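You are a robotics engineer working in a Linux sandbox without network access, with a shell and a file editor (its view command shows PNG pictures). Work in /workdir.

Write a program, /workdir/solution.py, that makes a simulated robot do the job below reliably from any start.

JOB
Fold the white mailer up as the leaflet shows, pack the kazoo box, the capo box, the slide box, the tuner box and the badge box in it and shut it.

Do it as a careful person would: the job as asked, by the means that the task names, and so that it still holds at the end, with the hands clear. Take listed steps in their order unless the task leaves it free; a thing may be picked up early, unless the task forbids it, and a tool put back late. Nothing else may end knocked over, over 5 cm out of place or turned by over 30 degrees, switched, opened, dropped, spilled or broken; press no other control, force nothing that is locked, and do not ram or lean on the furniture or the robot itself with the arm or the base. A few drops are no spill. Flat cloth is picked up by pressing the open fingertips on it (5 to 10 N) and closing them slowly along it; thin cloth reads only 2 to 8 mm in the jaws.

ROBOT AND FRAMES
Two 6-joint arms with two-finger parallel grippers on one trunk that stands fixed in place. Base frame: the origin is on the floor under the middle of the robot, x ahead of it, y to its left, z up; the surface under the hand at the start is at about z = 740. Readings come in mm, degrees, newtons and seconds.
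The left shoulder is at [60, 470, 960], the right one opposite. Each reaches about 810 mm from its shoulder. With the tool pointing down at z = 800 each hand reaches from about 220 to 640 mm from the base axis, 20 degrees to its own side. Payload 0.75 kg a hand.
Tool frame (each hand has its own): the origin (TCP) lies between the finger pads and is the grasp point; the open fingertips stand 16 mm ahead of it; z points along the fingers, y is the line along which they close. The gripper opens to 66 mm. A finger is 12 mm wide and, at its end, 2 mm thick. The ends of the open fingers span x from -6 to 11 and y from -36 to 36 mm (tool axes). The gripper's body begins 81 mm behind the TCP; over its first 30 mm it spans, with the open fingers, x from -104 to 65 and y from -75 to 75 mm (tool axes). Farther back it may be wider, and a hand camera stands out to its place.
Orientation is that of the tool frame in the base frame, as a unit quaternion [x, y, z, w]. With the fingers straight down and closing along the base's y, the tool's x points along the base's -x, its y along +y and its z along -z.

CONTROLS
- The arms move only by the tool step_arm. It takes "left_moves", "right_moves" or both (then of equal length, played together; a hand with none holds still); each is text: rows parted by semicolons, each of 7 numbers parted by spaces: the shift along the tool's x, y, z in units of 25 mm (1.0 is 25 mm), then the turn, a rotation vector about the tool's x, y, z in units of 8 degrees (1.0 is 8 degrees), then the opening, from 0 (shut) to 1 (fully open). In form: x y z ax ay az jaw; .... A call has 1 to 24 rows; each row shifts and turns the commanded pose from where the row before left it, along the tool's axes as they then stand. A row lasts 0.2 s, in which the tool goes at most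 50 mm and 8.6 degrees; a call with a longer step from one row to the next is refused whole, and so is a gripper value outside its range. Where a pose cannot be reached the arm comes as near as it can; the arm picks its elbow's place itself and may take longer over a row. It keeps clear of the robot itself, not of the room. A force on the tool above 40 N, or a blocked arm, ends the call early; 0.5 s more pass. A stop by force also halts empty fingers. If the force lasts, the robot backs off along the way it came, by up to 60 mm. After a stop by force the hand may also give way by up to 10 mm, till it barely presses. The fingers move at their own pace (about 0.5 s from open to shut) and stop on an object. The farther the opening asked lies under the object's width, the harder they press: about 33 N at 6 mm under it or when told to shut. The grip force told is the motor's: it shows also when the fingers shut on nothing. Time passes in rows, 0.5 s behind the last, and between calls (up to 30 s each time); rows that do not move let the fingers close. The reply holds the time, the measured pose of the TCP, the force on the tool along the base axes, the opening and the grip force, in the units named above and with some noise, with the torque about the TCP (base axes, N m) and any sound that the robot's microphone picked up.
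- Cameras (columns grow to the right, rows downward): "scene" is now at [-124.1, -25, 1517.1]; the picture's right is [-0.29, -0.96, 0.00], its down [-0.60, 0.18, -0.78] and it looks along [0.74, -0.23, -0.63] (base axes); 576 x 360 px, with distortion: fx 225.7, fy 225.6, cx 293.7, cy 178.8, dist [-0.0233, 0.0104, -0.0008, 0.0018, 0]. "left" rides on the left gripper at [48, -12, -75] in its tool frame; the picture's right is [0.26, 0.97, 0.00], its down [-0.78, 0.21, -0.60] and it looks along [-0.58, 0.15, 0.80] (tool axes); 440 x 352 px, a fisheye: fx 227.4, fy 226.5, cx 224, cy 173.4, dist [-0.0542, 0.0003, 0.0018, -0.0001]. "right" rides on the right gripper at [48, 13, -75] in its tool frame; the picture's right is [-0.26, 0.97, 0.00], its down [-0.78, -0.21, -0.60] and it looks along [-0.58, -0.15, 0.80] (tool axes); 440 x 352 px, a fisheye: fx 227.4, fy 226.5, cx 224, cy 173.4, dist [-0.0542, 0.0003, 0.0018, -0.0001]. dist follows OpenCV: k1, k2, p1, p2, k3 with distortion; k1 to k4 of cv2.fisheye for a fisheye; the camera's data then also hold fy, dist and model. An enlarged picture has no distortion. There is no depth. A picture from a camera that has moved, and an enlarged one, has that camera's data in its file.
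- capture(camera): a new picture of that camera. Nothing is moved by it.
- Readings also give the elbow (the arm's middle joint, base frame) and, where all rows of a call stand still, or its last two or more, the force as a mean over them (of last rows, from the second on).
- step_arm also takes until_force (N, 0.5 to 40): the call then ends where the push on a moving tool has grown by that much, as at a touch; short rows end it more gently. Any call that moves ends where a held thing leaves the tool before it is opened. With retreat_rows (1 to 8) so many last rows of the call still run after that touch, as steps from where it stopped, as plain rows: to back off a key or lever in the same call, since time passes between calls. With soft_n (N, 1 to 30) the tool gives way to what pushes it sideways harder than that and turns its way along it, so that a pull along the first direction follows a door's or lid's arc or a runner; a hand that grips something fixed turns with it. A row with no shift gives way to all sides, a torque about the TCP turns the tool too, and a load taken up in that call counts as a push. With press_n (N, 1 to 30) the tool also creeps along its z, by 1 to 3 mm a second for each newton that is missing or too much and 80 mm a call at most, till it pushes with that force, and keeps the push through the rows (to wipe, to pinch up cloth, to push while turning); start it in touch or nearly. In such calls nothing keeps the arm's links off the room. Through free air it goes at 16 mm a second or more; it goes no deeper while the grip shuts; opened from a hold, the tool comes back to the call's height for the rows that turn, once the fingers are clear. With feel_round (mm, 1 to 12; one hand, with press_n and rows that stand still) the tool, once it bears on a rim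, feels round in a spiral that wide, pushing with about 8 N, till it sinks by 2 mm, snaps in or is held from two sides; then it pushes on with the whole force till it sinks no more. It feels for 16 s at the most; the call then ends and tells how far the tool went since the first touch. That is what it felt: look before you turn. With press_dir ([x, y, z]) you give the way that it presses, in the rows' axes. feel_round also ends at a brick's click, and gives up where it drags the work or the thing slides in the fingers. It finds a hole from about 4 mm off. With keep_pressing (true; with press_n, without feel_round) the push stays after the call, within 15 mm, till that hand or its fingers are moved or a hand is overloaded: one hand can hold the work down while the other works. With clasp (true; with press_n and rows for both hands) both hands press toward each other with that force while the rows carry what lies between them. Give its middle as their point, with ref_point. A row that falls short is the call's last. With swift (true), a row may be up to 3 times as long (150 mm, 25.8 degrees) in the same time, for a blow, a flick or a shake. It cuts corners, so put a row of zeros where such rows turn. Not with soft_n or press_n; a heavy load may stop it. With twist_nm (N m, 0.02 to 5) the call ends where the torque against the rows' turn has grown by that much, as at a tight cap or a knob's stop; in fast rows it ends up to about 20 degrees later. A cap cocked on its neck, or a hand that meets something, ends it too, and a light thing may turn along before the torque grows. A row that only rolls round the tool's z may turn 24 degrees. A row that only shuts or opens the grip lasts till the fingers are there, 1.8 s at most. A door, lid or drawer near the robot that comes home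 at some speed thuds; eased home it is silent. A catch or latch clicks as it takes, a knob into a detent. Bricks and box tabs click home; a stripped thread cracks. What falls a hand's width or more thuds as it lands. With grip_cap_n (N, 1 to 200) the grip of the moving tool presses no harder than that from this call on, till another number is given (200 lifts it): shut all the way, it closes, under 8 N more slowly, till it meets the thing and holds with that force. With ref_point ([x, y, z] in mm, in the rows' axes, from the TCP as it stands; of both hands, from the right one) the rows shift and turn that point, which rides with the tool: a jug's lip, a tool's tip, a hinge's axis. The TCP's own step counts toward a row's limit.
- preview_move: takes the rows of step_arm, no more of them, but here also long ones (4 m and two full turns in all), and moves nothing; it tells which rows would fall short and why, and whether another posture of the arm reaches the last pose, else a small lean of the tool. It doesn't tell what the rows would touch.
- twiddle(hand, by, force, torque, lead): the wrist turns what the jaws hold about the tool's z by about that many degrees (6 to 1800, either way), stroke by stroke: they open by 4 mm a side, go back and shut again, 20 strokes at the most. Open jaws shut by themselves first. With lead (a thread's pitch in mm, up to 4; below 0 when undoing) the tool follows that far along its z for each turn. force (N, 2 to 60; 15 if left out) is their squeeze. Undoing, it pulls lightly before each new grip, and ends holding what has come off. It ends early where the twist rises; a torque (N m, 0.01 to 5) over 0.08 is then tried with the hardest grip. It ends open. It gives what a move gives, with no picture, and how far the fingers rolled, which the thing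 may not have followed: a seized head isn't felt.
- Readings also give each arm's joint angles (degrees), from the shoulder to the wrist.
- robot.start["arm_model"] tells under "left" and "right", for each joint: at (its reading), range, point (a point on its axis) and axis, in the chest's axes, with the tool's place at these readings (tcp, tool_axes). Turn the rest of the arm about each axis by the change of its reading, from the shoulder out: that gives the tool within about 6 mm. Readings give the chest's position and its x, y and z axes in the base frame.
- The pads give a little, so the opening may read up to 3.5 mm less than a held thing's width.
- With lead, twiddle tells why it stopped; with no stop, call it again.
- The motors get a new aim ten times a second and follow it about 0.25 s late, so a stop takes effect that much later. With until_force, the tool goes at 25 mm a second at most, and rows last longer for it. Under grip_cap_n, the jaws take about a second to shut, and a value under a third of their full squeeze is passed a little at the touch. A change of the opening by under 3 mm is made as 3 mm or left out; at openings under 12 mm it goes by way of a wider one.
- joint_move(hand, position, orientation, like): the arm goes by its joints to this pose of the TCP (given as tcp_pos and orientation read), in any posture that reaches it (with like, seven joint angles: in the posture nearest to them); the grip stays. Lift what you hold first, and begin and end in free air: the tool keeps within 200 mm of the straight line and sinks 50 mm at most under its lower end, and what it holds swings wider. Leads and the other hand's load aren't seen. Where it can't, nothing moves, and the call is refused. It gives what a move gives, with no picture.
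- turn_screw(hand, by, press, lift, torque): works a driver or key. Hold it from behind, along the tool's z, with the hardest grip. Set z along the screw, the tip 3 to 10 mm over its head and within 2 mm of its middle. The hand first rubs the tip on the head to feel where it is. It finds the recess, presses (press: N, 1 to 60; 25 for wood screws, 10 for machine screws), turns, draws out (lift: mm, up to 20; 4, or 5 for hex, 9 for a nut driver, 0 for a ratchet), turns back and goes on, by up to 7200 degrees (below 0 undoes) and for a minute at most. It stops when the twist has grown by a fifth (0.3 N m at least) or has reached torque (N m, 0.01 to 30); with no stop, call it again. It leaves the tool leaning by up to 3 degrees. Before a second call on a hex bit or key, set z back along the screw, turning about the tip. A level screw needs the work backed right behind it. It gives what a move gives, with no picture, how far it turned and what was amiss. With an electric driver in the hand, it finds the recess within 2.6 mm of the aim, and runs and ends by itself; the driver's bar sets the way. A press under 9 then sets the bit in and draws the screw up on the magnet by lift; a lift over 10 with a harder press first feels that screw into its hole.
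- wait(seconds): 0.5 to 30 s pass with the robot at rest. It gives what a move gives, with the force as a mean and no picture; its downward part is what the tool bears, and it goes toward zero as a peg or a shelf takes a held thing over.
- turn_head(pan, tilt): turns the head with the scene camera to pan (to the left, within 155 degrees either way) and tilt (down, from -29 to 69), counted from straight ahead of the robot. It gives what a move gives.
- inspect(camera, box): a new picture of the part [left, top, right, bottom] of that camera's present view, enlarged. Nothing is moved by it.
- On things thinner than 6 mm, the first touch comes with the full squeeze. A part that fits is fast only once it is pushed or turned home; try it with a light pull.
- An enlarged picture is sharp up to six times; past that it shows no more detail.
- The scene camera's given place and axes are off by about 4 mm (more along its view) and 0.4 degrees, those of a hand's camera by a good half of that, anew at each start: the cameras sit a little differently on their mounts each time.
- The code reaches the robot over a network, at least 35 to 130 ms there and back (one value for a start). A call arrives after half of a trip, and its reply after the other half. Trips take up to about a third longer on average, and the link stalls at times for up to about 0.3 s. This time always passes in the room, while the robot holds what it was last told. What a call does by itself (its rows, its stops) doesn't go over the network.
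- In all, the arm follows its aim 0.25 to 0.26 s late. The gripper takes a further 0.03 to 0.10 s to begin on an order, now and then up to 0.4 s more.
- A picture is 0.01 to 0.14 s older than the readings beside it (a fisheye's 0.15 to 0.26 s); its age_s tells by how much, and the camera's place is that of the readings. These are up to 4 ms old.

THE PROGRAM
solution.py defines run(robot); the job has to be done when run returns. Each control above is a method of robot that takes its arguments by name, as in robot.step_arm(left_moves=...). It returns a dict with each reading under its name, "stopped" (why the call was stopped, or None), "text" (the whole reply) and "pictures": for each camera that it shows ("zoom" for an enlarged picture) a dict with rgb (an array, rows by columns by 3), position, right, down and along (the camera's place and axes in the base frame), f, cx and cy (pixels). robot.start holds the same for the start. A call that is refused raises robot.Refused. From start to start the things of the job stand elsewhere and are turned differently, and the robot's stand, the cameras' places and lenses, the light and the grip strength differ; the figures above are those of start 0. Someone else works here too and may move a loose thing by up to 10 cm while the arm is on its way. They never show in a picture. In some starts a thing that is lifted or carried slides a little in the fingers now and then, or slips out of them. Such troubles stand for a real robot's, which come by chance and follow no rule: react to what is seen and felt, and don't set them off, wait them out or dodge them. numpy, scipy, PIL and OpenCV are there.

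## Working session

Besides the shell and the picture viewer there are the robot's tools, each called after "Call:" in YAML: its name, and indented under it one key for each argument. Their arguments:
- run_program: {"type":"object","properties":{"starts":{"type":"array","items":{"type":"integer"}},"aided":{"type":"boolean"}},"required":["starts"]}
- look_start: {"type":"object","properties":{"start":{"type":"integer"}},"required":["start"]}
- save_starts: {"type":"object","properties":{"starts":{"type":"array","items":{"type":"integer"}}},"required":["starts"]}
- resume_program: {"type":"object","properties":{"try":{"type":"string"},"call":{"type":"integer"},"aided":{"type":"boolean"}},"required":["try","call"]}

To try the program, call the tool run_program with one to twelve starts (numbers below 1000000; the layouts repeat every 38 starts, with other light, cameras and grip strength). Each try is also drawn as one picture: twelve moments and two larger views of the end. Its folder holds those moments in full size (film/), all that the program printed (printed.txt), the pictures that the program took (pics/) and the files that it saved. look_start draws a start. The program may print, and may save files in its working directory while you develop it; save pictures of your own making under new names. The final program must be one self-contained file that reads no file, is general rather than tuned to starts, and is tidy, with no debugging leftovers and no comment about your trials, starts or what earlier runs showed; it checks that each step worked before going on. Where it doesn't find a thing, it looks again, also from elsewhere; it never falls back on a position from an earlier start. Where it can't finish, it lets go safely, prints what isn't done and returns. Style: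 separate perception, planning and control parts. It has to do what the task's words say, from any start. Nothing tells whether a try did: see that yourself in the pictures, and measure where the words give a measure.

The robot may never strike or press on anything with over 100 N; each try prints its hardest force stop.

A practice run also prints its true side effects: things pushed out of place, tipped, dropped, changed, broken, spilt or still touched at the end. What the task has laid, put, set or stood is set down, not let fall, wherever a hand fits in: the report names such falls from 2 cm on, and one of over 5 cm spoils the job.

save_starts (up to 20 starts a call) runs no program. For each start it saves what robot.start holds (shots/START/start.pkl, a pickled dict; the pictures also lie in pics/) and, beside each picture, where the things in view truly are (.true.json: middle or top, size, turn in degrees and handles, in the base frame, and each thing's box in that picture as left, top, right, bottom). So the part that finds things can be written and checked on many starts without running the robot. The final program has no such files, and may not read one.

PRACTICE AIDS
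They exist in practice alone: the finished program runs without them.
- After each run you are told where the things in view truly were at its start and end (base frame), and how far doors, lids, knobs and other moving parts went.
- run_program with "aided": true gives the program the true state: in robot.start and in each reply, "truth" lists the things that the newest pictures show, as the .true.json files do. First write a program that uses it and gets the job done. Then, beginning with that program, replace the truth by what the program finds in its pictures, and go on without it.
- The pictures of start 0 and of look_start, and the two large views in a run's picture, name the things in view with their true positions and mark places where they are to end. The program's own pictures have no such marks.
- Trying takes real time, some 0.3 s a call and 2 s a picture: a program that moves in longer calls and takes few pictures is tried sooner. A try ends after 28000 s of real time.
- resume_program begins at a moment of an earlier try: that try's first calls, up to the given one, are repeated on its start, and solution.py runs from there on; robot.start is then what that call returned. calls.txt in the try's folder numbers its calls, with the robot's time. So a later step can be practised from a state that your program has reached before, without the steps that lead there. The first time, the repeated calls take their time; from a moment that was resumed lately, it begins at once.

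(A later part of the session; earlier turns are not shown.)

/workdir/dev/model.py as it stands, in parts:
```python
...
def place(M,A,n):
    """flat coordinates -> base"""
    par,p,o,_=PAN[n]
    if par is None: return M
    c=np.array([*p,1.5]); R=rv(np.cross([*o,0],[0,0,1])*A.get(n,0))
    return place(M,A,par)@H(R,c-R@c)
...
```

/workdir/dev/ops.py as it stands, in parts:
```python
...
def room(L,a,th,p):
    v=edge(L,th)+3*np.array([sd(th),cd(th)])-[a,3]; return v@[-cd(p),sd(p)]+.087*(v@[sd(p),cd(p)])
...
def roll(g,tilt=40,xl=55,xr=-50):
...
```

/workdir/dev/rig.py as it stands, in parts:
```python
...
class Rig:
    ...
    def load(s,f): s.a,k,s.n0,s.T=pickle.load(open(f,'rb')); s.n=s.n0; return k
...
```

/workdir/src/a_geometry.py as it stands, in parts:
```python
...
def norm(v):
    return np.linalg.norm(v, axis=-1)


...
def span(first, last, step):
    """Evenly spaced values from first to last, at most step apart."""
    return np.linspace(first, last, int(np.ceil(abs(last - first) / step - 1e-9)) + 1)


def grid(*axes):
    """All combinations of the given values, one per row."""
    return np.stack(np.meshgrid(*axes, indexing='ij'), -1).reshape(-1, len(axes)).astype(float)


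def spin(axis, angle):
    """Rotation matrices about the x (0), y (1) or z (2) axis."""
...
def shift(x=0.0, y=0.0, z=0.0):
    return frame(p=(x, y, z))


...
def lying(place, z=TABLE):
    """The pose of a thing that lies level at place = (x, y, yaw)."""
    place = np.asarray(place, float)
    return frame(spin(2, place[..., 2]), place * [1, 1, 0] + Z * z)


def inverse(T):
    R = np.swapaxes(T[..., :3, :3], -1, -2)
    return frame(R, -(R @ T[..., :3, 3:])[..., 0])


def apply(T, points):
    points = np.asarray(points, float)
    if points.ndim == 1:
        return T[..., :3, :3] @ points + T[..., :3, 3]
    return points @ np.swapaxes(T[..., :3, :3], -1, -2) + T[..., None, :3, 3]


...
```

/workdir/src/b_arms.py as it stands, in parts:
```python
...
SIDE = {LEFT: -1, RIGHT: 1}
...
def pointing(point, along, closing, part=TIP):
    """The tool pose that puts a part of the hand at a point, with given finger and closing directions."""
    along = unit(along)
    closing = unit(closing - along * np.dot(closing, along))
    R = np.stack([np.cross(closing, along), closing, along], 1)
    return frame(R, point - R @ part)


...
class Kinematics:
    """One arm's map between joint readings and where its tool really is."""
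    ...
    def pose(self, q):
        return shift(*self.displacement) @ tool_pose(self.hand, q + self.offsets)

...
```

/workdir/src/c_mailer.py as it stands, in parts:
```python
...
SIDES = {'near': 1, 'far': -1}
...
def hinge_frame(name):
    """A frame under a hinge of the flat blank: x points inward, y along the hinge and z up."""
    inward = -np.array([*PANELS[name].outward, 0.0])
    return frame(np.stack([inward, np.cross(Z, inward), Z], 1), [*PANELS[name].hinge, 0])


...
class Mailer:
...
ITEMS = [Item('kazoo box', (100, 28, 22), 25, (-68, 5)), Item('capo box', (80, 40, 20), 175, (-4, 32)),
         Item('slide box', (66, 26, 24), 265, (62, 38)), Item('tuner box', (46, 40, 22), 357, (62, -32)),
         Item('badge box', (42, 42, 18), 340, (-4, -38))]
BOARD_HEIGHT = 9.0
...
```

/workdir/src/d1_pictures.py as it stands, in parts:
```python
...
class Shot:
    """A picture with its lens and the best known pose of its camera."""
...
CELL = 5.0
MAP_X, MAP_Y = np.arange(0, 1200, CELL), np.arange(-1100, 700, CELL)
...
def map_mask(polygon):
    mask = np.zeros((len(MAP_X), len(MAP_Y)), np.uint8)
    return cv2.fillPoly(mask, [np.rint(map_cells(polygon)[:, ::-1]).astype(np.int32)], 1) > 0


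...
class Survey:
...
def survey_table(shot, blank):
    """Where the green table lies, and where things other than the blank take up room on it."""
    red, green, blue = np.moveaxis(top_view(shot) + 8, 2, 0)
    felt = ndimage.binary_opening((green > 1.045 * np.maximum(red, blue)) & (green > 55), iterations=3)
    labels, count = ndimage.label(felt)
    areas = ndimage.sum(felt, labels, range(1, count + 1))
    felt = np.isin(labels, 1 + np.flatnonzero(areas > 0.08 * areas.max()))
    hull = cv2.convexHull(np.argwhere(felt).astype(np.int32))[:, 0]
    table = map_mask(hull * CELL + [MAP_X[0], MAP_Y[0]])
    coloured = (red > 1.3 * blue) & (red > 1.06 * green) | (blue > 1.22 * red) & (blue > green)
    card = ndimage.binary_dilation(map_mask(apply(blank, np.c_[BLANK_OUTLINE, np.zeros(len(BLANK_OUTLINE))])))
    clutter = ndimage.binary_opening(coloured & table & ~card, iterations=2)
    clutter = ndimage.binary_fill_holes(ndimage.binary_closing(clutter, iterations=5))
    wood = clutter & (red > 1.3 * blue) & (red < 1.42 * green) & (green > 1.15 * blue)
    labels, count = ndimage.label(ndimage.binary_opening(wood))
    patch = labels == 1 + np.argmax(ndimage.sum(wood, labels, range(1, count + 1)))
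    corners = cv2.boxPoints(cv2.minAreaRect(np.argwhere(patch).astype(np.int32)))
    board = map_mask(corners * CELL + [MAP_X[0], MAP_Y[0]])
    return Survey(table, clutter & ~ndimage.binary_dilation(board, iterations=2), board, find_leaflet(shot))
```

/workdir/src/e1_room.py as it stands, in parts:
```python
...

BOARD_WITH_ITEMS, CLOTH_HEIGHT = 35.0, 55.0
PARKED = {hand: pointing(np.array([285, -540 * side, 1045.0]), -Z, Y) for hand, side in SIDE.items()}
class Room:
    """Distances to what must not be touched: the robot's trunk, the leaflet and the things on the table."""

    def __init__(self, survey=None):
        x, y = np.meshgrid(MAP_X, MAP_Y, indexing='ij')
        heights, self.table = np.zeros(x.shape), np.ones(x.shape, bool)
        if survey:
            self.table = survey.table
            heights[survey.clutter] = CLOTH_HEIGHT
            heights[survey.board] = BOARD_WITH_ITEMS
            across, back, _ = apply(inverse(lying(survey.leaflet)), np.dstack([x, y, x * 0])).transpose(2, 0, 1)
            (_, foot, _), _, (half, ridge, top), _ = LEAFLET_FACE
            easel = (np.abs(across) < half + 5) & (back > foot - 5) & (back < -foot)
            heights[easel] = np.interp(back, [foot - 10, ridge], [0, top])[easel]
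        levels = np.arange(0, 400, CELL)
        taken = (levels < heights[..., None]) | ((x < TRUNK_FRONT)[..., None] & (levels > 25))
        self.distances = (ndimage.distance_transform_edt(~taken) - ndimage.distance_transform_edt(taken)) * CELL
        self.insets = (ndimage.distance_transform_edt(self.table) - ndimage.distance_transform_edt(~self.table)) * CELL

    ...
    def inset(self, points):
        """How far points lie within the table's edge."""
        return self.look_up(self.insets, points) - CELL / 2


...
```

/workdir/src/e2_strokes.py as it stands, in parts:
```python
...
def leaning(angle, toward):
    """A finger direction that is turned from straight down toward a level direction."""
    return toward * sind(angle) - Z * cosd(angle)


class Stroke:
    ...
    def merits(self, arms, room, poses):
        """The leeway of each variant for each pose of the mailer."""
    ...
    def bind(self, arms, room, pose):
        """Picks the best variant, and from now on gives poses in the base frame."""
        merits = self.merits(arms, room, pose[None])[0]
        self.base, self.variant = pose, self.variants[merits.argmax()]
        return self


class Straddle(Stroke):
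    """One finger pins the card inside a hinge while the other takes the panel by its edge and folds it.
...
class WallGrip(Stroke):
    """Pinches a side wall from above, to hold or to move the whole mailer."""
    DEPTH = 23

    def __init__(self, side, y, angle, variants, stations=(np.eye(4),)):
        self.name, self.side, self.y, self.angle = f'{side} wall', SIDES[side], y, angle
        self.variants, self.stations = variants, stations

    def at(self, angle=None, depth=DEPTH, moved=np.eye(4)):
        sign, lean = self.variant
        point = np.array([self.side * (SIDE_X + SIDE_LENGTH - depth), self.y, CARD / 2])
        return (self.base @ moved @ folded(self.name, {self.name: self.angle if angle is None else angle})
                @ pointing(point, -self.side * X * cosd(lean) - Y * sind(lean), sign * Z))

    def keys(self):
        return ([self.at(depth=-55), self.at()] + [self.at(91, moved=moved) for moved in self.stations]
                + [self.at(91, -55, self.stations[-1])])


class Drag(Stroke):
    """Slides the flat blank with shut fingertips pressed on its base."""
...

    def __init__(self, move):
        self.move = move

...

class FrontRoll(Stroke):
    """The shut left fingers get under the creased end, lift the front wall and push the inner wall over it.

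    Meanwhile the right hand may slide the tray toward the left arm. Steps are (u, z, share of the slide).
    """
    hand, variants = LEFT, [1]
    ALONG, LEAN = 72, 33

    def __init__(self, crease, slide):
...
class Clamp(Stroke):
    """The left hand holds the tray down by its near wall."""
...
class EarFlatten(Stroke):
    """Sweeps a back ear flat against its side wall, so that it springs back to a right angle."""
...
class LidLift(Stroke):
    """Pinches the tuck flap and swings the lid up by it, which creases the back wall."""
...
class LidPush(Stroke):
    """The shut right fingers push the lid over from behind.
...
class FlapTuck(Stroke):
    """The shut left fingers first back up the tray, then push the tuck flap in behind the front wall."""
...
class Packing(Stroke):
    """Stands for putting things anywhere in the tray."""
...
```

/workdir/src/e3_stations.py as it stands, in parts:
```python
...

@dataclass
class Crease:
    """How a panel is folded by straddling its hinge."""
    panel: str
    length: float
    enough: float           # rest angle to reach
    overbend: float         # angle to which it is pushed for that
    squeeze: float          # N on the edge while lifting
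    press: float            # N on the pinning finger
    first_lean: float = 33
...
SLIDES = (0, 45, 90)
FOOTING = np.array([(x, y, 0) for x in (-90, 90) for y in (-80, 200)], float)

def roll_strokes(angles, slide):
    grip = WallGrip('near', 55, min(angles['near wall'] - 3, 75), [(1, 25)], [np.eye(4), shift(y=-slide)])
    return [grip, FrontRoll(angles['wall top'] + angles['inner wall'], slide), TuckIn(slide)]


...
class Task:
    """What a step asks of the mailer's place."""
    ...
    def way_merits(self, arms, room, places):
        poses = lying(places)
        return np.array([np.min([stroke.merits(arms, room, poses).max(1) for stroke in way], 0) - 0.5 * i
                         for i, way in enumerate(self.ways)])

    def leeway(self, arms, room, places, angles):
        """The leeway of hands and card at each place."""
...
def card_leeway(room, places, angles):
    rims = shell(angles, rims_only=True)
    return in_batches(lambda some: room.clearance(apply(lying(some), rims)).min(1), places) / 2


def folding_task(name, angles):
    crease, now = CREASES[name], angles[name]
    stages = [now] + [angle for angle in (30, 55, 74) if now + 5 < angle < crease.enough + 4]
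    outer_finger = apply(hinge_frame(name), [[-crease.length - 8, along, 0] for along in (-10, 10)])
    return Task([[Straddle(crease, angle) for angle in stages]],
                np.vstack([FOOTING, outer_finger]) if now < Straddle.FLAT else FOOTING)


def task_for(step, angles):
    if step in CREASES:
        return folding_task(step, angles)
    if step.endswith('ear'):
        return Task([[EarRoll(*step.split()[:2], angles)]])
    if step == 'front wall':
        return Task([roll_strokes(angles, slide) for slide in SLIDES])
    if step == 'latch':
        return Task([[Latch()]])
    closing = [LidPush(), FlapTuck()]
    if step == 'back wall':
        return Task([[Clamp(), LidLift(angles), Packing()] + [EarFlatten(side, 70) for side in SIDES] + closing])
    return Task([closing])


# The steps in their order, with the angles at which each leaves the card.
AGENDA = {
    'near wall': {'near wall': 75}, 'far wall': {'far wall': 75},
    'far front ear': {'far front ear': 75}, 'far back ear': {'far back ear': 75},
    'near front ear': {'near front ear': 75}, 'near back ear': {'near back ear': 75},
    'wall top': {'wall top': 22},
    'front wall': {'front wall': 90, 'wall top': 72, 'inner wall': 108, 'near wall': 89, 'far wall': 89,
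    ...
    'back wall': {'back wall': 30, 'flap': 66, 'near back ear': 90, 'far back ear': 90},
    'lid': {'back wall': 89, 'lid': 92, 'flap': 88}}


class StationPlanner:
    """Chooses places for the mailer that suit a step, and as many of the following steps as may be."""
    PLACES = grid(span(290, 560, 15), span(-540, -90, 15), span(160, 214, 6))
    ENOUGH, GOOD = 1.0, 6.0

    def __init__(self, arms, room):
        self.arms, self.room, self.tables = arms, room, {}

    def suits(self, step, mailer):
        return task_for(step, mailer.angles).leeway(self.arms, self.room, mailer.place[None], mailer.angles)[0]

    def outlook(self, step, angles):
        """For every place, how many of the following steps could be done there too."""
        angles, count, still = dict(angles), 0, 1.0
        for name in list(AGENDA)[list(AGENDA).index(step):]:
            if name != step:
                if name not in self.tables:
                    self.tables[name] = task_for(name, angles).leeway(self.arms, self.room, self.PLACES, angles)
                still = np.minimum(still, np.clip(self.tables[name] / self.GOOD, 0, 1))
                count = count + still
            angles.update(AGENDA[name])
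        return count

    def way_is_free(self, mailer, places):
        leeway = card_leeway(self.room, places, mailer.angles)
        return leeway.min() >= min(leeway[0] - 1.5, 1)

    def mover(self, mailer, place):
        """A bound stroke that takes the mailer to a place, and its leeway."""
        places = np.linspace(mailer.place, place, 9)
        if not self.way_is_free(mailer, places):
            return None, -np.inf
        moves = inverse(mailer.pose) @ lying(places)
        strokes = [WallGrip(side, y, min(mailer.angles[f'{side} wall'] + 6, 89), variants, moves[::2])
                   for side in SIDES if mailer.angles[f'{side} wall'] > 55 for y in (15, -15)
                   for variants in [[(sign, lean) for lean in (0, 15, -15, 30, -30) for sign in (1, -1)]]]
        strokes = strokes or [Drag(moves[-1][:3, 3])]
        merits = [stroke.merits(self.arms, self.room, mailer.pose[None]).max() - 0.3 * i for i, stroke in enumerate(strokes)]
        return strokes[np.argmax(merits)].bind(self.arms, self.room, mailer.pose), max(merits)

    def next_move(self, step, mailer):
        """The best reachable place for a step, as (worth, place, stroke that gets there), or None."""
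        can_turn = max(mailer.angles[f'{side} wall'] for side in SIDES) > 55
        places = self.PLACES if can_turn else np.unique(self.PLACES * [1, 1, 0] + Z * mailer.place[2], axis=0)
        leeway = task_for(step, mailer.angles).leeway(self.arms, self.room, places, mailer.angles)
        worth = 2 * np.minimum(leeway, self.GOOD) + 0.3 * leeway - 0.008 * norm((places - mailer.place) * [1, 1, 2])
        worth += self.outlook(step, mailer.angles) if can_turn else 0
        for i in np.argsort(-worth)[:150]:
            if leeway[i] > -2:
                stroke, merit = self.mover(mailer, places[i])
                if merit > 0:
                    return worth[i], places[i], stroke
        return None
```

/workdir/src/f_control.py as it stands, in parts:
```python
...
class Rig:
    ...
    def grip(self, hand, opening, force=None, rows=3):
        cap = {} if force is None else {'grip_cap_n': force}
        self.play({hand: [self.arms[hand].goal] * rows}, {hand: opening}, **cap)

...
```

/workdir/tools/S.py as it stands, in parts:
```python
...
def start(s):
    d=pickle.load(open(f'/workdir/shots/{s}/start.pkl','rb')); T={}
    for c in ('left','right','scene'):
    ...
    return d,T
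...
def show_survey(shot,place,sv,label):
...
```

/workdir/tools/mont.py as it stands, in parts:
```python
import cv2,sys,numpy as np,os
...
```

View /workdir/view/a.png

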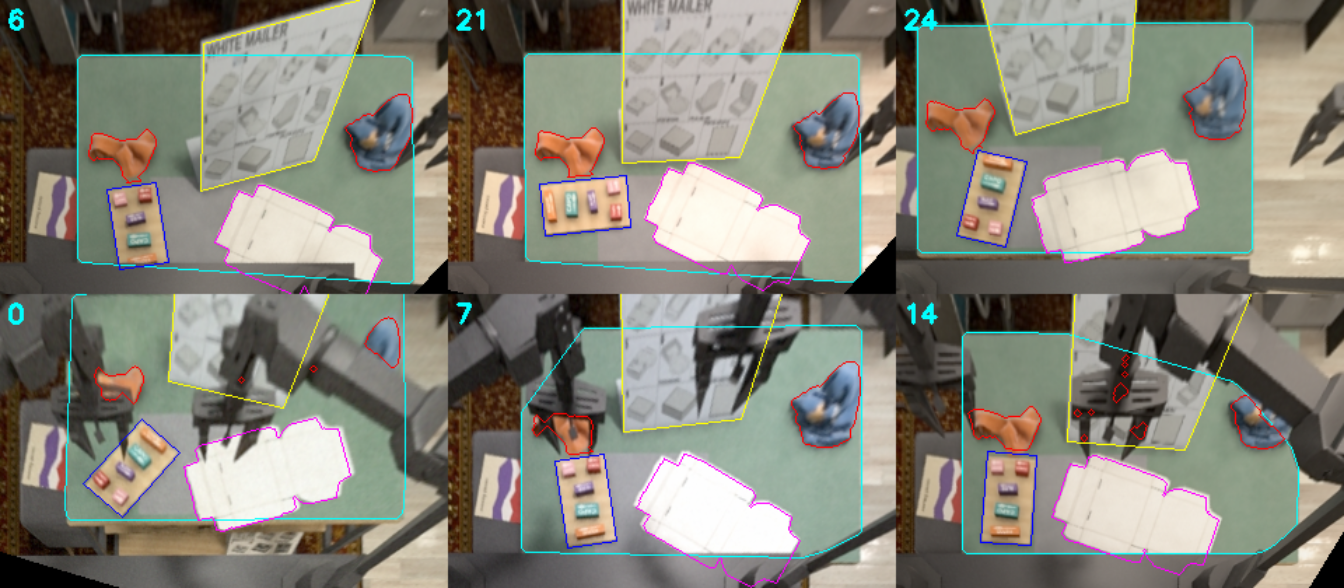

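```bash
cd /workdir/tools; cat > mksv.py <<'E'
from S import *
out={}
for s in range(38):
    d,T=start(s); sh=Shot(d['pictures']['scene']); m=T['white mailer']; p=np.array([*m['centre'][:2],m['yaw']%360])
    sv=survey_table(sh,lying(p))
    x,y=np.meshgrid(MAP_X,MAP_Y,indexing='ij')
    b=T.get('order board'); Bp=None
    if b:
        Bp=[*b['centre'][:2],b['yaw']]; sv.board=map_mask(apply(lying(Bp),np.array([(-85,-150,0),(85,-150,0),(85,150,0),(-85,150,0.)])))
    yb=y[sv.board].mean()
    sv.clutter=sv.clutter&((y>yb)|(y<-640))&~sv.board&ndimage.binary_dilation(ndimage.binary_opening(sv.clutter,iterations=4),iterations=3)
    x0=x[sv.table&(np.abs(y+100)<250)].min(); y0=y[sv.table].min(); sv.table=(x>=x0)&(x<x0+800)&(y>=y0)&(y<y0+1200)
    l=T.get('mailer leaflet')
    if l: sv.leaflet=np.array([*l['centre'][:2],l['yaw']])
    boxes={i.name:T.get(i.name) for i in ITEMS}
    out[s]=dict(place=p,table=sv.table,clutter=sv.clutter,board=sv.board,leaflet=sv.leaflet,boxes=boxes,B=Bp)
    if not b or not l: print(s,'no truth for',bool(b),bool(l),sv.board.sum()*25,x0,y0)
pickle.dump(out,open('sv.pkl','wb'))
E
python3 mksv.py
cat >> S.py <<'E'
def layout(s):
    o=pickle.load(open('/workdir/tools/sv.pkl','rb'))[s]; return o['place'].copy(),Survey(o['table'],o['clutter'],o['board'],o['leaflet']),o
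E
cat > t10.py <<'E'
"""map of feasible places for a step"""
from S import *
s=int(sys.argv[1]); p,sv,o=layout(s); room=Room(sv); arms={h:Kinematics(h) for h in SIDE}; P=StationPlanner(arms,room)
ang=Mailer(p).angles
print('start',p,'leaflet',sv.leaflet,'board',o['B'])
for st in AGENDA:
    if len(sys.argv)<3 or st in sys.argv[2:]:
        t=task_for(st,ang); L=t.leeway(arms,room,P.PLACES,ang); ok=L>1; b=L.argmax()
        print('%-15s n=%5d best %.1f at %s'%(st,ok.sum(),L[b],P.PLACES[b]), (P.PLACES[ok].min(0),P.PLACES[ok].max(0)) if ok.any() else '')
        if ok.sum()<30:
            C=np.minimum(card_leeway(room,P.PLACES,ang),room.inset(apply(lying(P.PLACES),t.footing)).min(1)/2); pl=P.PLACES[C>0]; print('   card ok',len(pl),pl.min(0),pl.max(0))
            for w in t.ways:
                M=np.array([k.merits(arms,room,lying(pl)).max(1) for k in w]); b=M.min(0).argmax()
                print('     ',pl[b],{type(k).__name__:(round(float(m[b]),1),int((m>1).sum())) for k,m in zip(w,M)})
    ang.update(AGENDA[st])
E
for s in 6 21 27; do python3 t10.py $s; done
```

```text
0 no truth for True False 52925 345.0 -870.0
1 no truth for True False 52950 295.0 -790.0
2 no truth for True False 52925 345.0 -860.0
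3 no truth for True False 53450 240.0 -840.0
4 no truth for True False 52200 240.0 -855.0
5 no truth for True False 53375 240.0 -740.0
7 no truth for True False 53850 215.0 -900.0
8 no truth for True False 53275 215.0 -720.0
9 no truth for True False 53200 240.0 -790.0
10 no truth for True False 53150 230.0 -840.0
11 no truth for True False 53850 295.0 -795.0
12 no truth for True False 53725 260.0 -915.0
13 no truth for True False 53375 245.0 -850.0
14 no truth for True False 53575 225.0 -860.0
15 no truth for True False 52825 245.0 -900.0
16 no truth for False False 56025 280.0 -850.0
17 no truth for True False 52900 235.0 -795.0
18 no truth for True False 53975 300.0 -895.0
19 no truth for False False 57800 245.0 -900.0
20 no truth for True False 53425 245.0 -750.0
22 no truth for True False 53150 240.0 -740.0
23 no truth for True False 52950 210.0 -845.0
24 no truth for True False 53025 245.0 -690.0
25 no truth for True False 52500 220.0 -785.0
26 no truth for True False 53100 270.0 -660.0
27 no truth for True False 52975 195.0 -895.0
28 no truth for True False 52925 210.0 -790.0
29 no truth for True False 53275 245.0 -860.0
30 no truth for True False 53475 165.0 -815.0
31 no truth for True False 53075 215.0 -890.0
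32 no truth for True False 52875 285.0 -785.0
33 no truth for True False 53375 300.0 -705.0
34 no truth for True False 53325 295.0 -755.0
35 no truth for True False 53575 250.0 -790.0
36 no truth for True False 52950 205.0 -910.0
37 no truth for True False 53575 245.0 -855.0
start [ 302. -416.  156.] leaflet [ 619. -315.  -74.] board [333.0, 84.0, 99.0]
near wall       n=    0 best -3.8 at [ 350. -405.  208.] 
   card ok 21 [ 365. -540.  166.] [ 380. -390.  196.]
      [ 365. -420.  196.] {'Straddle': (10.8, 21)}
far wall        n=  146 best 10.6 at [ 335. -540.  178.] (array([ 320., -540.,  166.]), array([ 380., -300.,  202.]))
far front ear   n=  244 best 11.8 at [ 335. -540.  178.] (array([ 320., -540.,  160.]), array([ 395., -225.,  202.]))
far back ear    n=  351 best 12.0 at [ 335. -540.  178.] (array([ 320., -540.,  160.]), array([ 395., -225.,  202.]))
near front ear  n=   21 best 3.8 at [ 365. -540.  160.] (array([ 365., -540.,  160.]), array([ 395., -480.,  178.]))
   card ok 353 [ 320. -540.  160.] [ 395. -225.  202.]
      [ 395. -540.  172.] {'EarRoll': (9.6, 21)}
near back ear   n=   24 best 4.8 at [ 365. -375.  196.] (array([ 350., -420.,  184.]), array([ 395., -315.,  202.]))
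   card ok 399 [ 320. -540.  160.] [ 395. -225.  208.]
      [ 395. -420.  190.] {'EarRoll': (10.4, 24)}
wall top        n=  420 best 11.8 at [ 335. -540.  178.] (array([ 320., -540.,  160.]), array([ 395., -225.,  208.]))
front wall      n=    0 best -3.8 at [ 305. -540.  178.] 
   card ok 447 [ 320. -540.  160.] [ 395. -210.  208.]
      [ 365. -225.  184.] {'WallGrip': (-27.8, 0), 'FrontRoll': (-6.2, 0), 'TuckIn': (3.0, 447)}
      [ 365. -285.  190.] {'WallGrip': (-22.8, 0), 'FrontRoll': (-7.8, 10), 'TuckIn': (11.8, 447)}
      [ 380. -330.  190.] {'WallGrip': (-15.2, 0), 'FrontRoll': (-1.3, 25), 'TuckIn': (7.2, 446)}
latch           n=  788 best 12.0 at [ 320. -540.  178.] (array([ 305., -540.,  160.]), array([ 425., -105.,  208.]))
far wing        n=  711 best 11.8 at [ 335. -465.  184.] (array([ 305., -540.,  160.]), array([ 425., -120.,  202.]))
near wing       n=  347 best 12.0 at [ 350. -360.  202.] (array([ 320., -540.,  172.]), array([ 440., -105.,  214.]))
flap            n=  854 best 12.0 at [ 335. -495.  178.] (array([ 305., -540.,  160.]), array([ 425., -105.,  214.]))
back wall       n=    0 best -2.3 at [ 365. -270.  178.] 
   card ok 928 [ 305. -540.  160.] [ 440. -105.  214.]
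      [ 365. -270.  178.] {'Clamp': (-2.3, 2), 'LidLift': (11.6, 875), 'Packing': (12.0, 726), 'EarFlatten': (12.0, 911), 'LidPush': (6.9, 199), 'FlapTuck': (2.8, 27)}
lid             n=   15 best 4.8 at [ 305. -285.  178.] (array([ 305., -300.,  172.]), array([ 365., -270.,  184.]))
   card ok 1292 [ 305. -540.  160.] [ 455. -105.  214.]
      [ 305. -285.  178.] {'LidPush': (5.5, 201), 'FlapTuck': (4.8, 27)}
start [ 374. -350.  154.] leaflet [ 670. -249.  -88.] board [412.0, 84.0, 6.0]
near wall       n=   21 best 2.3 at [ 410. -435.  184.] (array([ 395., -540.,  166.]), array([ 410., -360.,  196.]))
   card ok 80 [ 395. -540.  166.] [ 410. -285.  196.]
      [ 410. -435.  190.] {'Straddle': (12.0, 80)}
far wall        n=  468 best 11.6 at [ 350. -315.  178.] (array([ 320., -540.,  160.]), array([ 410., -285.,  214.]))
far front ear   n=  613 best 11.8 at [ 350. -540.  178.] (array([ 320., -540.,  160.]), array([ 440., -285.,  214.]))
far back ear    n=  680 best 12.0 at [ 350. -540.  178.] (array([ 320., -540.,  160.]), array([ 440., -285.,  214.]))
near front ear  n=  317 best 11.8 at [ 395. -480.  166.] (array([ 365., -540.,  160.]), array([ 455., -285.,  196.]))
near back ear   n=  290 best 11.7 at [ 425. -405.  184.] (array([ 350., -540.,  166.]), array([ 455., -285.,  214.]))
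wall top        n=  765 best 11.8 at [ 350. -540.  178.] (array([ 320., -540.,  160.]), array([ 455., -285.,  214.]))
front wall      n=    0 best 0.2 at [ 425. -300.  184.] 
   card ok 799 [ 320. -540.  160.] [ 455. -270.  214.]
      [ 335. -540.  178.] {'WallGrip': (-47.8, 109), 'FrontRoll': (-50.0, 0), 'TuckIn': (12.0, 799)}
      [ 395. -285.  184.] {'WallGrip': (-10.2, 109), 'FrontRoll': (-6.6, 5), 'TuckIn': (12.0, 799)}
      [ 425. -300.  184.] {'WallGrip': (4.8, 109), 'FrontRoll': (1.2, 39), 'TuckIn': (12.0, 799)}
latch           n= 1132 best 12.0 at [ 350. -540.  178.] (array([ 320., -540.,  160.]), array([ 485., -180.,  214.]))
far wing        n= 1104 best 11.8 at [ 350. -540.  178.] (array([ 320., -540.,  160.]), array([ 485., -165.,  214.]))
near wing       n=  715 best 12.0 at [ 365. -435.  196.] (array([ 335., -540.,  160.]), array([ 515., -165.,  214.]))
flap            n= 1371 best 12.0 at [ 350. -525.  178.] (array([ 320., -540.,  160.]), array([ 515., -165.,  214.]))
back wall       n=    0 best -3.8 at [ 320. -165.  178.] 
   card ok 1426 [ 320. -540.  160.] [ 515. -165.  214.]
      [ 350. -270.  178.] {'Clamp': (-5.2, 117), 'LidLift': (11.6, 1320), 'Packing': (12.0, 1376), 'EarFlatten': (12.0, 1410), 'LidPush': (7.1, 355), 'FlapTuck': (-5.2, 35)}
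lid             n=   25 best 5.1 at [ 335. -255.  184.] (array([ 320., -300.,  178.]), array([ 365., -180.,  190.]))
   card ok 1818 [ 320. -540.  160.] [ 515. -165.  214.]
      [ 320. -180.  184.] {'LidPush': (12.0, 358), 'FlapTuck': (6.9, 35)}
start [ 320. -344.  219.] leaflet [ 728.1 -224.5  -77. ] board [342.0, 22.0, -107.0]
near wall       n=  323 best 11.4 at [ 410. -435.  160.] (array([ 365., -540.,  160.]), array([ 470., -300.,  214.]))
far wall        n=  786 best 11.6 at [ 350. -360.  172.] (array([ 320., -540.,  160.]), array([ 470., -300.,  214.]))
far front ear   n=  751 best 11.8 at [ 335. -540.  178.] (array([ 320., -540.,  160.]), array([ 455., -300.,  214.]))
far back ear    n=  833 best 12.0 at [ 335. -540.  178.] (array([ 320., -540.,  160.]), array([ 485., -300.,  214.]))
near front ear  n=  428 best 11.8 at [ 380. -495.  160.] (array([ 365., -540.,  160.]), array([ 515., -300.,  208.]))
near back ear   n=  357 best 12.0 at [ 365. -360.  214.] (array([ 335., -540.,  160.]), array([ 515., -285.,  214.]))
wall top        n=  932 best 11.8 at [ 335. -540.  178.] (array([ 320., -540.,  160.]), array([ 515., -285.,  214.]))
front wall      n=    0 best -1.5 at [ 440. -300.  184.] 
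   card ok 963 [ 320. -540.  160.] [ 515. -285.  214.]
      [ 320. -540.  190.] {'WallGrip': (-45.2, 219), 'FrontRoll': (-50.0, 0), 'TuckIn': (12.0, 963)}
      [ 335. -300.  184.] {'WallGrip': (-42.8, 219), 'FrontRoll': (-7.8, 0), 'TuckIn': (12.0, 963)}
      [ 440. -300.  184.] {'WallGrip': (12.0, 219), 'FrontRoll': (-0.5, 15), 'TuckIn': (6.9, 962)}
latch           n= 1751 best 12.0 at [ 320. -540.  178.] (array([ 305., -540.,  160.]), array([ 515., -180.,  214.]))
far wing        n= 1625 best 11.8 at [ 335. -465.  184.] (array([ 305., -540.,  160.]), array([ 515., -180.,  214.]))
near wing       n= 1122 best 12.0 at [ 350. -360.  202.] (array([ 320., -540.,  160.]), array([ 530., -195.,  214.]))
flap            n= 1867 best 12.0 at [ 335. -495.  178.] (array([ 305., -540.,  160.]), array([ 530., -180.,  214.]))
back wall       n=    0 best -3.8 at [ 305. -540.  190.] 
   card ok 2055 [ 305. -540.  160.] [ 530. -180.  214.]
      [ 350. -270.  178.] {'Clamp': (-5.2, 98), 'LidLift': (11.6, 1919), 'Packing': (12.0, 1890), 'EarFlatten': (12.0, 2046), 'LidPush': (7.1, 484), 'FlapTuck': (-5.2, 1)}
lid             n=    0 best -1.1 at [ 305. -315.  178.] 
   card ok 3030 [ 305. -540.  160.] [ 560. -180.  214.]
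      [ 305. -315.  178.] {'LidPush': (1.6, 484), 'FlapTuck': (-1.1, 1)}
```

```bash
cd /workdir; python3 - <<'E'
import re
p='src/e1_room.py'; s=open(p).read()
s=s.replace('''BOARD_WITH_ITEMS, CLOTH_HEIGHT = 35.0, 55.0''','''LOADED_BOARD, CLOTH_HEIGHT = 35.0, 55.0''')
s=s.replace('''    def __init__(self, survey=None):
        x, y''','''    def __init__(self, survey=None, load=LOADED_BOARD):
        x, y''')
s=s.replace('''            heights[survey.board] = BOARD_WITH_ITEMS
''','''            heights[survey.board] = BOARD_HEIGHT
            heights[ndimage.binary_erosion(survey.board, iterations=3)] = load
''')
open(p,'w').write(s)
p='src/d1_pictures.py'; s=open(p).read()
s=s.replace('''    table = map_mask(hull * CELL + [MAP_X[0], MAP_Y[0]])
''','''    table = map_mask(hull * CELL + [MAP_X[0], MAP_Y[0]])
    table |= np.roll(ndimage.binary_erosion(table, iterations=2) & (MAP_X > 900)[:, None], -int(TABLE_DEPTH / CELL), 0)
''') if 0 else s
open(p,'w').write(s)
p='src/e2_strokes.py'; s=open(p).read()
s=s.replace('''        return ([self.at(depth=-55), self.at()] + [self.at(91, moved=moved) for moved in self.stations]
                + [self.at(91, -55, self.stations[-1])])''','''        return ([shift(z=65) @ self.at(), self.at()] + [self.at(91, moved=moved) for moved in self.stations]
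                + [self.at(91, -45, self.stations[-1])])''')
open(p,'w').write(s)
p='src/e3_stations.py'; s=open(p).read()
a=s.index("    closing = [LidPush(), FlapTuck()]"); b=s.index("# The steps in their order")
s=s[:a]+'''    if step == 'back wall':
        return Task([[Clamp(), LidLift(angles)] + [EarFlatten(side, 70) for side in SIDES]])
    return Task([[Packing()] if step == 'packing' else [LidPush(), FlapTuck()]])


'''+s[b:]
s=s.replace("""    'lid': {'back wall': 89""","""    'packing': {},
    'lid': {'back wall': 89""")
a=s.index("class StationPlanner")
s=s[:a]+'''class StationPlanner:
    """Chooses places for the mailer that suit a step, and as many of the following steps as may be."""
    PLACES = grid(span(290, 560, 15), span(-510, -90, 15), span(154, 214, 6))
    ENOUGH, GOOD = 1.0, 6.0
    WELL_IN_VIEW = -380

    def __init__(self, arms, survey):
        self.arms, self.tables = arms, {}
        self.full_room, self.cleared_room = Room(survey), Room(survey, BOARD_HEIGHT)

    def room(self, step):
        return self.cleared_room if step == 'lid' else self.full_room

    def leeway(self, step, places, angles):
        return task_for(step, angles).leeway(self.arms, self.room(step), places, angles)

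    def suits(self, step, mailer):
        return self.leeway(step, mailer.place[None], mailer.angles)[0]

    def outlook(self, step, angles):
        """For every place, how many of the following steps could be done there too."""
        angles, count, still = dict(angles), 0, 1.0
        for name in list(AGENDA)[list(AGENDA).index(step):]:
            if name != step:
                if name not in self.tables:
                    self.tables[name] = self.leeway(name, self.PLACES, angles)
                still = np.minimum(still, np.clip(self.tables[name] / self.GOOD, 0, 1))
                count = count + still
            angles.update(AGENDA[name])
        return count

    @staticmethod
    def route(room, mailer, goal, stopovers):
        """Places along a free way to the goal, straight or by one of the stopovers; None if there is none."""
        detours = norm((stopovers - mailer.place) * [1, 1, 3]) + norm((stopovers - goal) * [1, 1, 3])
        middles = np.vstack([(mailer.place + goal) / 2, stopovers[np.argsort(detours)[:240:4]]])
        ways = np.concatenate([np.linspace(mailer.place, middles, 6, axis=1), np.linspace(middles, goal, 6, axis=1)[:, 1:]], 1)
        leeway = card_leeway(room, ways.reshape(-1, 3), mailer.angles).reshape(len(ways), -1)
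        free = leeway.min(1) >= min(leeway[0, 0] - 1.5, leeway[0, -1] - 1, 1)
        return ways[free.argmax()] if free.any() else None

    def mover(self, room, mailer, route):
        """A bound stroke that takes the mailer along a route, and its leeway."""
        moves = inverse(mailer.pose) @ lying(route)
        strokes = [WallGrip(side, y, min(mailer.angles[f'{side} wall'] + 6, 89), moves)
                   for side in SIDES if mailer.angles[f'{side} wall'] > 55 for y in (15, -15)] or [Drag(moves)]
        merits = [stroke.merits(self.arms, room, mailer.pose[None]).max() - 0.3 * i for i, stroke in enumerate(strokes)]
        return strokes[np.argmax(merits)].bind(self.arms, room, mailer.pose), max(merits)

    def next_move(self, step, mailer):
        """The best place for a step that the mailer can be taken to, or None."""
        room = self.room(step)
        can_turn = max(mailer.angles[f'{side} wall'] for side in SIDES) > 55
        places = self.PLACES if can_turn else np.unique(self.PLACES * [1, 1, 0] + Z * mailer.place[2], axis=0)
        leeway = self.leeway(step, places, mailer.angles)
        worth = 2 * np.minimum(leeway, self.GOOD) + 0.3 * leeway - 0.008 * norm((places - mailer.place) * [1, 1, 2])
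        worth += 0.03 * np.minimum(places[:, 1] - self.WELL_IN_VIEW, 0) + (self.outlook(step, mailer.angles) if can_turn else 0)
        stopovers = places[card_leeway(room, places, mailer.angles) > 2]
        for i in np.argsort(-worth)[:40]:
            route = self.route(room, mailer, places[i], stopovers) if leeway[i] > -3 else None
            if route is not None:
                stroke, merit = self.mover(room, mailer, route)
                if merit > -1:
                    return Move(worth[i], leeway[i], places[i], stroke)
        return None
'''
s=s.replace('''class StationPlanner:''','''@dataclass
class Move:
    worth: float
    leeway: float
    place: np.ndarray
    stroke: Stroke


class StationPlanner:''')
s=s.replace("WallGrip('near', 55, min(angles['near wall'] - 3, 75), [(1, 25)], [np.eye(4), shift(y=-slide)])","WallGrip('near', 55, min(angles['near wall'] - 3, 75), [np.eye(4), shift(y=-slide)])\n    grip.variants = [(1, 25)]")
open(p,'w').write(s)
p='src/e2_strokes.py'; s=open(p).read()
s=s.replace('''    DEPTH = 23

    def __init__(self, side, y, angle, variants, stations=(np.eye(4),)):
        self.name, self.side, self.y, self.angle = f'{side} wall', SIDES[side], y, angle
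        self.variants, self.stations = variants, stations
''','''    variants = [(sign, lean) for lean in (0, 15, -15, 30, -30) for sign in (1, -1)]
    DEPTH = 23

    def __init__(self, side, y, angle, stations):
        self.name, self.side, self.y, self.angle = f'{side} wall', SIDES[side], y, angle
        self.stations = stations
''')
a=s.index("    def __init__(self, move):"); b=s.index("class FrontRoll")
s=s[:a]+'''    def __init__(self, stations):
        self.stations = stations

    def at(self, moved, z):
        heading, lean = self.variant
        R = spin(2, heading)
        return self.base @ moved @ pointing(np.array([0, 70, z]), leaning(lean, R @ X), R @ Y)

    def keys(self):
        return [self.at(self.stations[0], 80), self.at(self.stations[-1], 80)] + [self.at(moved, 4) for moved in self.stations]


'''+s[b:]
open(p,'w').write(s)
E
cd tools; cat > t9.py <<'E'
from S import *
arms={h:Kinematics(h) for h in SIDE}
for s in map(int,sys.argv[1:]):
    t=time.time(); p,sv,o=layout(s)
    x0=MAP_X[sv.table.any(1).argmax()]
    if x0<218: sv.table=sv.table|np.roll(sv.table,-6,0)
    P=StationPlanner(arms,sv); m=Mailer(p); out=[]
    steps=list(AGENDA); w=lambda st:getattr(P.next_move(st,m),'worth',-99)
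    if P.suits('near wall',m)<P.ENOUGH and (P.suits('far wall',m)>=P.ENOUGH or w('far wall')>w('near wall')): steps[:2]=steps[1::-1]
    for st in steps:
        e=P.suits(st,m)
        if e<P.ENOUGH:
            r=P.next_move(st,m)
            if r is None: out.append(f'FAIL {st} {e:.0f}')
            else: m.place=r.place; out.append('%s:%s(%.0f,%.0f,%.0f)%s'%(''.join(k[0] for k in st.split())+st[-1],type(r.stroke).__name__[0],*m.place,'' if r.leeway>3 else '!%.0f'%r.leeway))
        if st=='front wall':
            k=task_for(st,m.angles).way_merits(arms,P.room(st),m.place[None])[:,0].argmax(); m.place=m.place+np.r_[(m.pose@shift(y=-SLIDES[k])-m.pose)[:2,3],0]; out.append(f's{SLIDES[k]}')
        m.angles.update(AGENDA[st])
    print(s,p.round().astype(int),' '.join(out),'%.0fs'%(time.time()-t),flush=True)
E
export OMP_NUM_THREADS=1 OPENBLAS_NUM_THREADS=1; (python3 t9.py $(seq 0 2 37) > o1.txt 2>&1 & python3 t9.py $(seq 1 2 37) > o2.txt 2>&1; wait); cat o1.txt o2.txt | sort -n
```

```text
0 [ 492 -301  195] fwl:D(470,-435,195) nwl:W(515,-390,214) fber:W(455,-270,184) s90 nwg:W(470,-180,190) 7s
1 [ 473 -246  182] fwl:W(410,-300,178) s90 nwg:W(455,-195,184) 9s
2 [ 529 -347  168] fwl:W(455,-390,184) fwl:W(470,-255,196) s90 lh:W(470,-195,178) nwg:W(470,-165,190) 7s
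3 [ 397 -288  190] nwl:W(425,-300,190) s90 8s
4 [ 469 -221  183] fwl:W(410,-300,178) s90 8s
5 [ 451 -189  186] fwl:W(410,-300,178) s90 9s
6 [ 302 -416  156] fwl:D(335,-450,156)!1 nwl:W(395,-390,190)!0 ffer:W(365,-375,196) nfer:W(395,-495,178)!2 nber:W(380,-375,190) fwl:W(380,-315,190)!-1 s90 lh:W(365,-345,190) bwl:W(365,-270,178)!-2 7s
7 [ 377 -321  150] nber:W(425,-285,196) s90 bwl:W(380,-225,178) 7s
8 [ 407 -175  165] ffer:W(425,-345,184) fwl:W(410,-225,184) s45 9s
9 [ 436 -203  164] ffer:W(425,-345,184) fwl:W(410,-210,184) s45 7s
10 [ 410 -231  200] ffer:W(425,-345,184) fwl:W(440,-270,190) s90 7s
11 [ 455 -205  173] fwl:D(425,-240,173) nwl:W(470,-390,190) fwl:W(440,-270,190) s90 7s
12 [ 437 -326  200] fwl:W(410,-300,184) s90 5s
13 [ 401 -261  206] nfer:W(440,-270,190) s90 5s
14 [ 384 -204  161] nwl:W(425,-330,178) fwl:W(410,-225,184) s45 6s
15 [ 386 -307  169] nwl:W(440,-360,178) fwl:W(395,-300,190) s90 bwl:W(425,-195,184) 7s
16 [ 435 -309  170] nwl:W(470,-390,190) fwl:W(425,-225,184) s45 7s
17 [ 433 -227  177] ffer:W(425,-345,184) fwl:W(410,-225,184) s45 7s
18 [ 484 -317  192] fwl:W(425,-330,178) fwl:W(425,-285,190) s90 7s
19 [ 424 -354  161] nber:W(395,-315,190) s90 bwl:W(380,-225,178) 6s
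20 [ 409 -177  192] fwl:W(410,-300,178) s90 9s
21 [ 374 -350  154] FAIL near wall -11 fwl:W(365,-345,172) nfer:W(425,-345,178) fwl:W(410,-285,184) s90 fwg:W(410,-225,178) 6s
22 [ 406 -166  179] ffer:W(425,-345,184) fwl:W(410,-225,184) s45 6s
23 [ 380 -294  199] nwl:W(425,-300,190) s90 6s
24 [ 394 -132  195] fwl:D(380,-240,195) nwl:W(425,-300,190) s90 8s
25 [ 349 -208  169] nwl:W(425,-300,190) s90 6s
26 [ 312 -149  183] FAIL near wall -64 FAIL far wall -29 FAIL far front ear -26 FAIL far back ear -26 FAIL near front ear -26 FAIL near back ear -26 FAIL wall top -26 FAIL front wall -26 s0 FAIL latch -26 FAIL far wing -26 FAIL near wing -51 FAIL flap -26 FAIL back wall -26 FAIL packing -26 FAIL lid -26 7s
27 [ 320 -344  219] nwl:W(425,-345,178) fwl:W(425,-300,190)!3 s90 6s
28 [ 433 -254  208] ffer:W(425,-360,178) fwl:W(440,-270,190) s90 7s
29 [ 386 -308  185] nwl:W(440,-360,178) fwl:W(410,-225,184) s45 7s
30 [ 336 -130  150] nwl:W(395,-120,154) ffer:W(365,-240,160) nber:W(365,-420,202) fwl:W(410,-300,172)!-3 s90 lh:W(365,-360,190) bwl:W(380,-225,178) 6s
31 [ 405 -344  154] nber:W(470,-330,166) fwl:W(410,-300,184)!2 s90 5s
32 [ 520 -248  175] nwl:D(470,-285,175) ffer:W(425,-345,184) fwl:W(440,-270,190) s90 6s
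33 [ 460 -188  167] nwl:D(485,-270,167) ffer:W(425,-345,184) fwl:W(440,-270,190) s90 5s
34 [ 464 -205  199] fwl:D(425,-300,199) nwl:W(455,-285,214) fber:W(440,-210,184) s45 5s
35 [ 469 -269  173] ffer:W(425,-345,184) fwl:W(410,-225,184) s45 5s
36 [ 375 -339  181] nwl:W(425,-300,190) s90 6s
37 [ 381 -214  189] nwl:W(425,-300,190) s90 6s
```

```bash
cd /workdir/tools; python3 - <<'E'
from S import *
ims=[]
for s in (26,30,21,6):
    d,T=start(s); sh=Shot(d['pictures']['scene']); p,sv,o=layout(s); ims.append(show_survey(sh,p,sv,s)); print(s,p,sv.leaflet,o['B'])
im=np.vstack([np.hstack(ims[:2]),np.hstack(ims[2:])]); cv2.imwrite('../view/a.png',cv2.resize(im,None,fx=1.6,fy=1.6))
E
```

```text
26 [ 312. -149.  183.] [ 515.  -125.6  -88. ] [345.0, 222.0, -3.0]
30 [ 336. -130.  150.] [ 649.3 -273.2  -98. ] [345.0, 224.0, -92.0]
21 [ 374. -350.  154.] [ 670. -249.  -88.] [412.0, 84.0, 6.0]
6 [ 302. -416.  156.] [ 619. -315.  -74.] [333.0, 84.0, 99.0]
```

View /workdir/view/a.png

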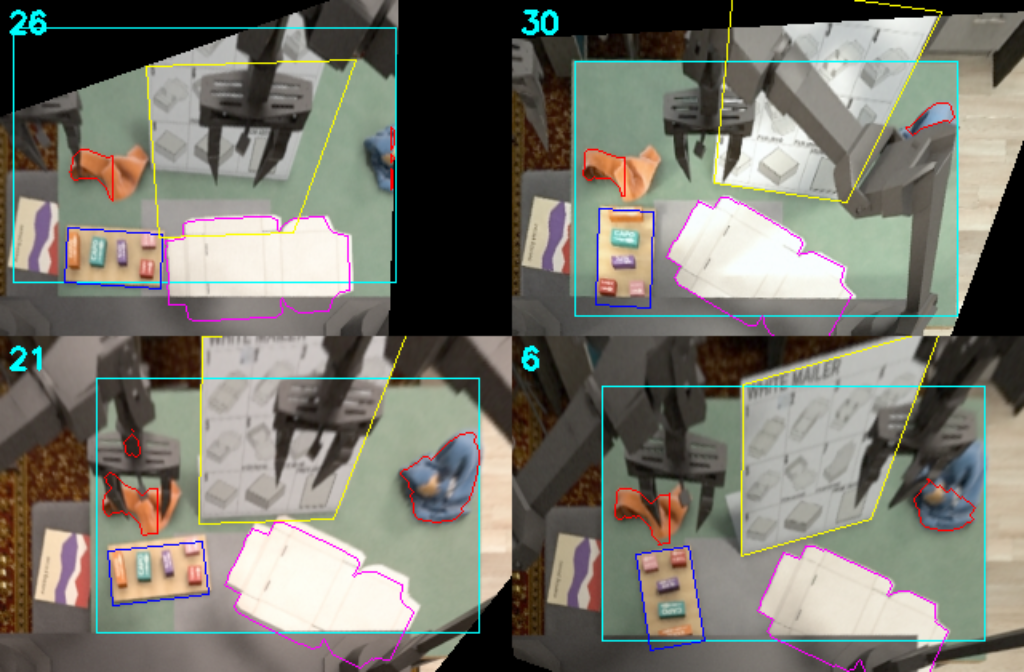

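```bash
cd /workdir; python3 - <<'E'
p='src/d1_pictures.py'; s=open(p).read()
s=s.replace('''    hull = cv2.convexHull(np.argwhere(felt).astype(np.int32))[:, 0]
    table = map_mask(hull * CELL + [MAP_X[0], MAP_Y[0]])
''','''    (near, far), (right, left) = (axis[felt.sum(1 - i) > 3][[0, -1]] for i, axis in enumerate((MAP_X, MAP_Y)))
    if near < HIDDEN_BY_TRUNK:
        near = np.clip(far - TABLE_DEPTH, 150, near)
    table = map_mask([(near, right), (far, right), (far, left), (near, left)])
''')
s=s.replace('''@dataclass
class Survey:''','''TABLE_DEPTH, HIDDEN_BY_TRUNK = 790.0, 245.0


@dataclass
class Survey:''')
open(p,'w').write(s)
p='src/e3_stations.py'; s=open(p).read()
s=s.replace("FOOTING = np.array([(x, y, 0) for x in (-90, 90) for y in (-80, 200)], float)","FOOTING = np.array([(-85, -75, 0), (85, -75, 0), (-60, 110, 0), (60, 110, 0.0)])")
s=s.replace('''    outer_finger = apply(hinge_frame(name), [[-crease.length - 8, along, 0] for along in (-10, 10)])
    return Task([[Straddle(crease, angle) for angle in stages]],
                np.vstack([FOOTING, outer_finger]) if now < Straddle.FLAT else FOOTING)''','''    fingers = grid([-crease.length - 8 if now < Straddle.FLAT else 0, 40], (-10, 10), [0])
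    return Task([[Straddle(crease, angle) for angle in stages]], np.vstack([FOOTING, apply(hinge_frame(name), fingers)]))''')
a=s.index("        for i in np.argsort(-worth)[:40]:")
s=s[:a]+'''        for i in np.argsort(-worth)[:40]:
            if leeway[i] < -8:
                continue
            nearby = places[i] + (grid(span(-9, 9, 3), span(-9, 9, 4.5), span(-4, 4, 2) if can_turn else [0])
                                  if leeway[i] < self.GOOD else np.zeros((1, 3)))
            finer = self.leeway(step, nearby, mailer.angles)
            route = self.route(room, mailer, nearby[finer.argmax()], stopovers)
            if route is not None and finer.max() > -3:
                stroke, merit = self.mover(room, mailer, route)
                if merit > -1:
                    return Move(worth[i], finer.max(), route[-1], stroke)
        return None
'''
open(p,'w').write(s)
E
cd tools; sed -i 's/    x0=x\[sv.table&.*$/    x0=x[sv.table].min(); y0=y[sv.table].min(); sv.table=(x>=x0)\&(x<x0+800)\&(y>=y0)\&(y<y0+1200)\n    if s==26: sv.leaflet=np.array([690.,-125,-88])/; /no truth for/d' mksv.py; python3 mksv.py; sed -i '/x0=MAP_X/d;/if x0<218/d' t9.py
export OMP_NUM_THREADS=1 OPENBLAS_NUM_THREADS=1; (python3 t9.py 6 26 30 0 14 31 > o1.txt 2>&1 & python3 t9.py 21 27 7 24 34 > o2.txt 2>&1; wait); cat o1.txt o2.txt | sort -n
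```

```text
0 [ 492 -301  195] fwl:D(455,-360,195) nwl:W(500,-375,214) fber:W(455,-270,184) s90 nwg:W(470,-180,190) 8s
6 [ 302 -416  156] nwl:W(398,-384,190)!2 ffer:W(365,-375,196) nfer:W(386,-504,174)!2 nber:W(377,-380,192) fwl:W(383,-320,190)!1 s90 lh:W(365,-345,190) bwl:W(362,-266,176)!-0 8s
7 [ 377 -321  150] nber:W(425,-285,196) s90 bwl:W(380,-225,178) 8s
14 [ 384 -204  161] nwl:W(425,-330,178) fwl:W(410,-225,184) s45 7s
21 [ 374 -350  154] nber:W(410,-300,184) s90 fwg:W(410,-225,178) 6s
24 [ 394 -132  195] fwl:D(365,-210,195) nwl:W(425,-300,190) s90 10s
26 [ 312 -149  183] nwl:W(425,-315,184) fwl:W(425,-270,184) s90 7s
27 [ 320 -344  219] nwl:W(425,-345,178) fwl:W(416,-300,186) s90 7s
30 [ 336 -130  150] nwl:W(395,-120,154) ffer:W(365,-240,160) nber:W(365,-420,202) fwl:W(413,-296,174)!1 s90 lh:W(365,-360,190) bwl:W(380,-225,178) 7s
31 [ 405 -344  154] nber:W(470,-330,166) fwl:W(401,-304,186) s90 5s
34 [ 464 -205  199] fwl:D(425,-300,199) nwl:W(455,-285,214) fber:W(440,-210,184) s45 7s
```

```bash
cd /workdir; grep -l -i "click" runs/*/printed.txt | head; ls runs/045* | head -20; ls runs | tr '\n' ' '; sed -n 1,132p dev/rig.py | grep -n "def line" -A6
```

```text
runs/046_start24/printed.txt
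calls.txt
film
film.png
pics
printed.txt
solution.py
state_0.pkl
state_1.pkl
003_start0 004_start0 005_start0 006_start0 007_start22 007_start24 008_start24 009_start24 010_start24 011_start24 012_start24 013_start24 014_start24 015_start24 016_start24 017_start24 018_start24 019_start24 020_start24 021_start24 022_start24 023_start24 024_start0 024_start2 025_start24 026_start24 027_start24 028_start24 029_start24 030_start24 031_start24 032_start24 033_start24 034_start24 035_start24 036_start24 037_start24 038_start24 039_start24 040_start24 041_start24 042_start24 043_start24 044_start24 045_start24 046_start24 047_start24 048_start24 049_start24 050_start24 051_start24 052_start24 053_start24 054_start24 055_start24 056_start24 057_start24 058_start24 059_start24 060_start11 060_start21 060_start24 060_start6 061_start24 062_start21 062_start24 062_start6 97:    def line(s,h,*L,v=20,w=6,jaw=None,**k):
98-        return s.jrun({h:s.qs(h,s.via(h,L,v,w))},None if jaw is None else {h:[jaw]},**k)
99-    def jgo(s,h,T,flip=False,jaw=None):
100-        a=s.a[h]; q=a.solve(T,None,flip); assert q is not None,('reach',h,T[:3,3]); q0=a.q; n=int(np.abs(q-q0).max()/5)+1; a.bias*=0
101-        return s.jrun({h:[q0+(q-q0)*(i+1)/n for i in range(n)]},None if jaw is None else {h:[jaw]})
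102-    def grip(s,h,jaw,n=3,**k): return s.jrun({h:[s.a[h].q]*n},{h:[jaw]},**k)
103-    def settle(s,h,n=2,tol=1.2):
```

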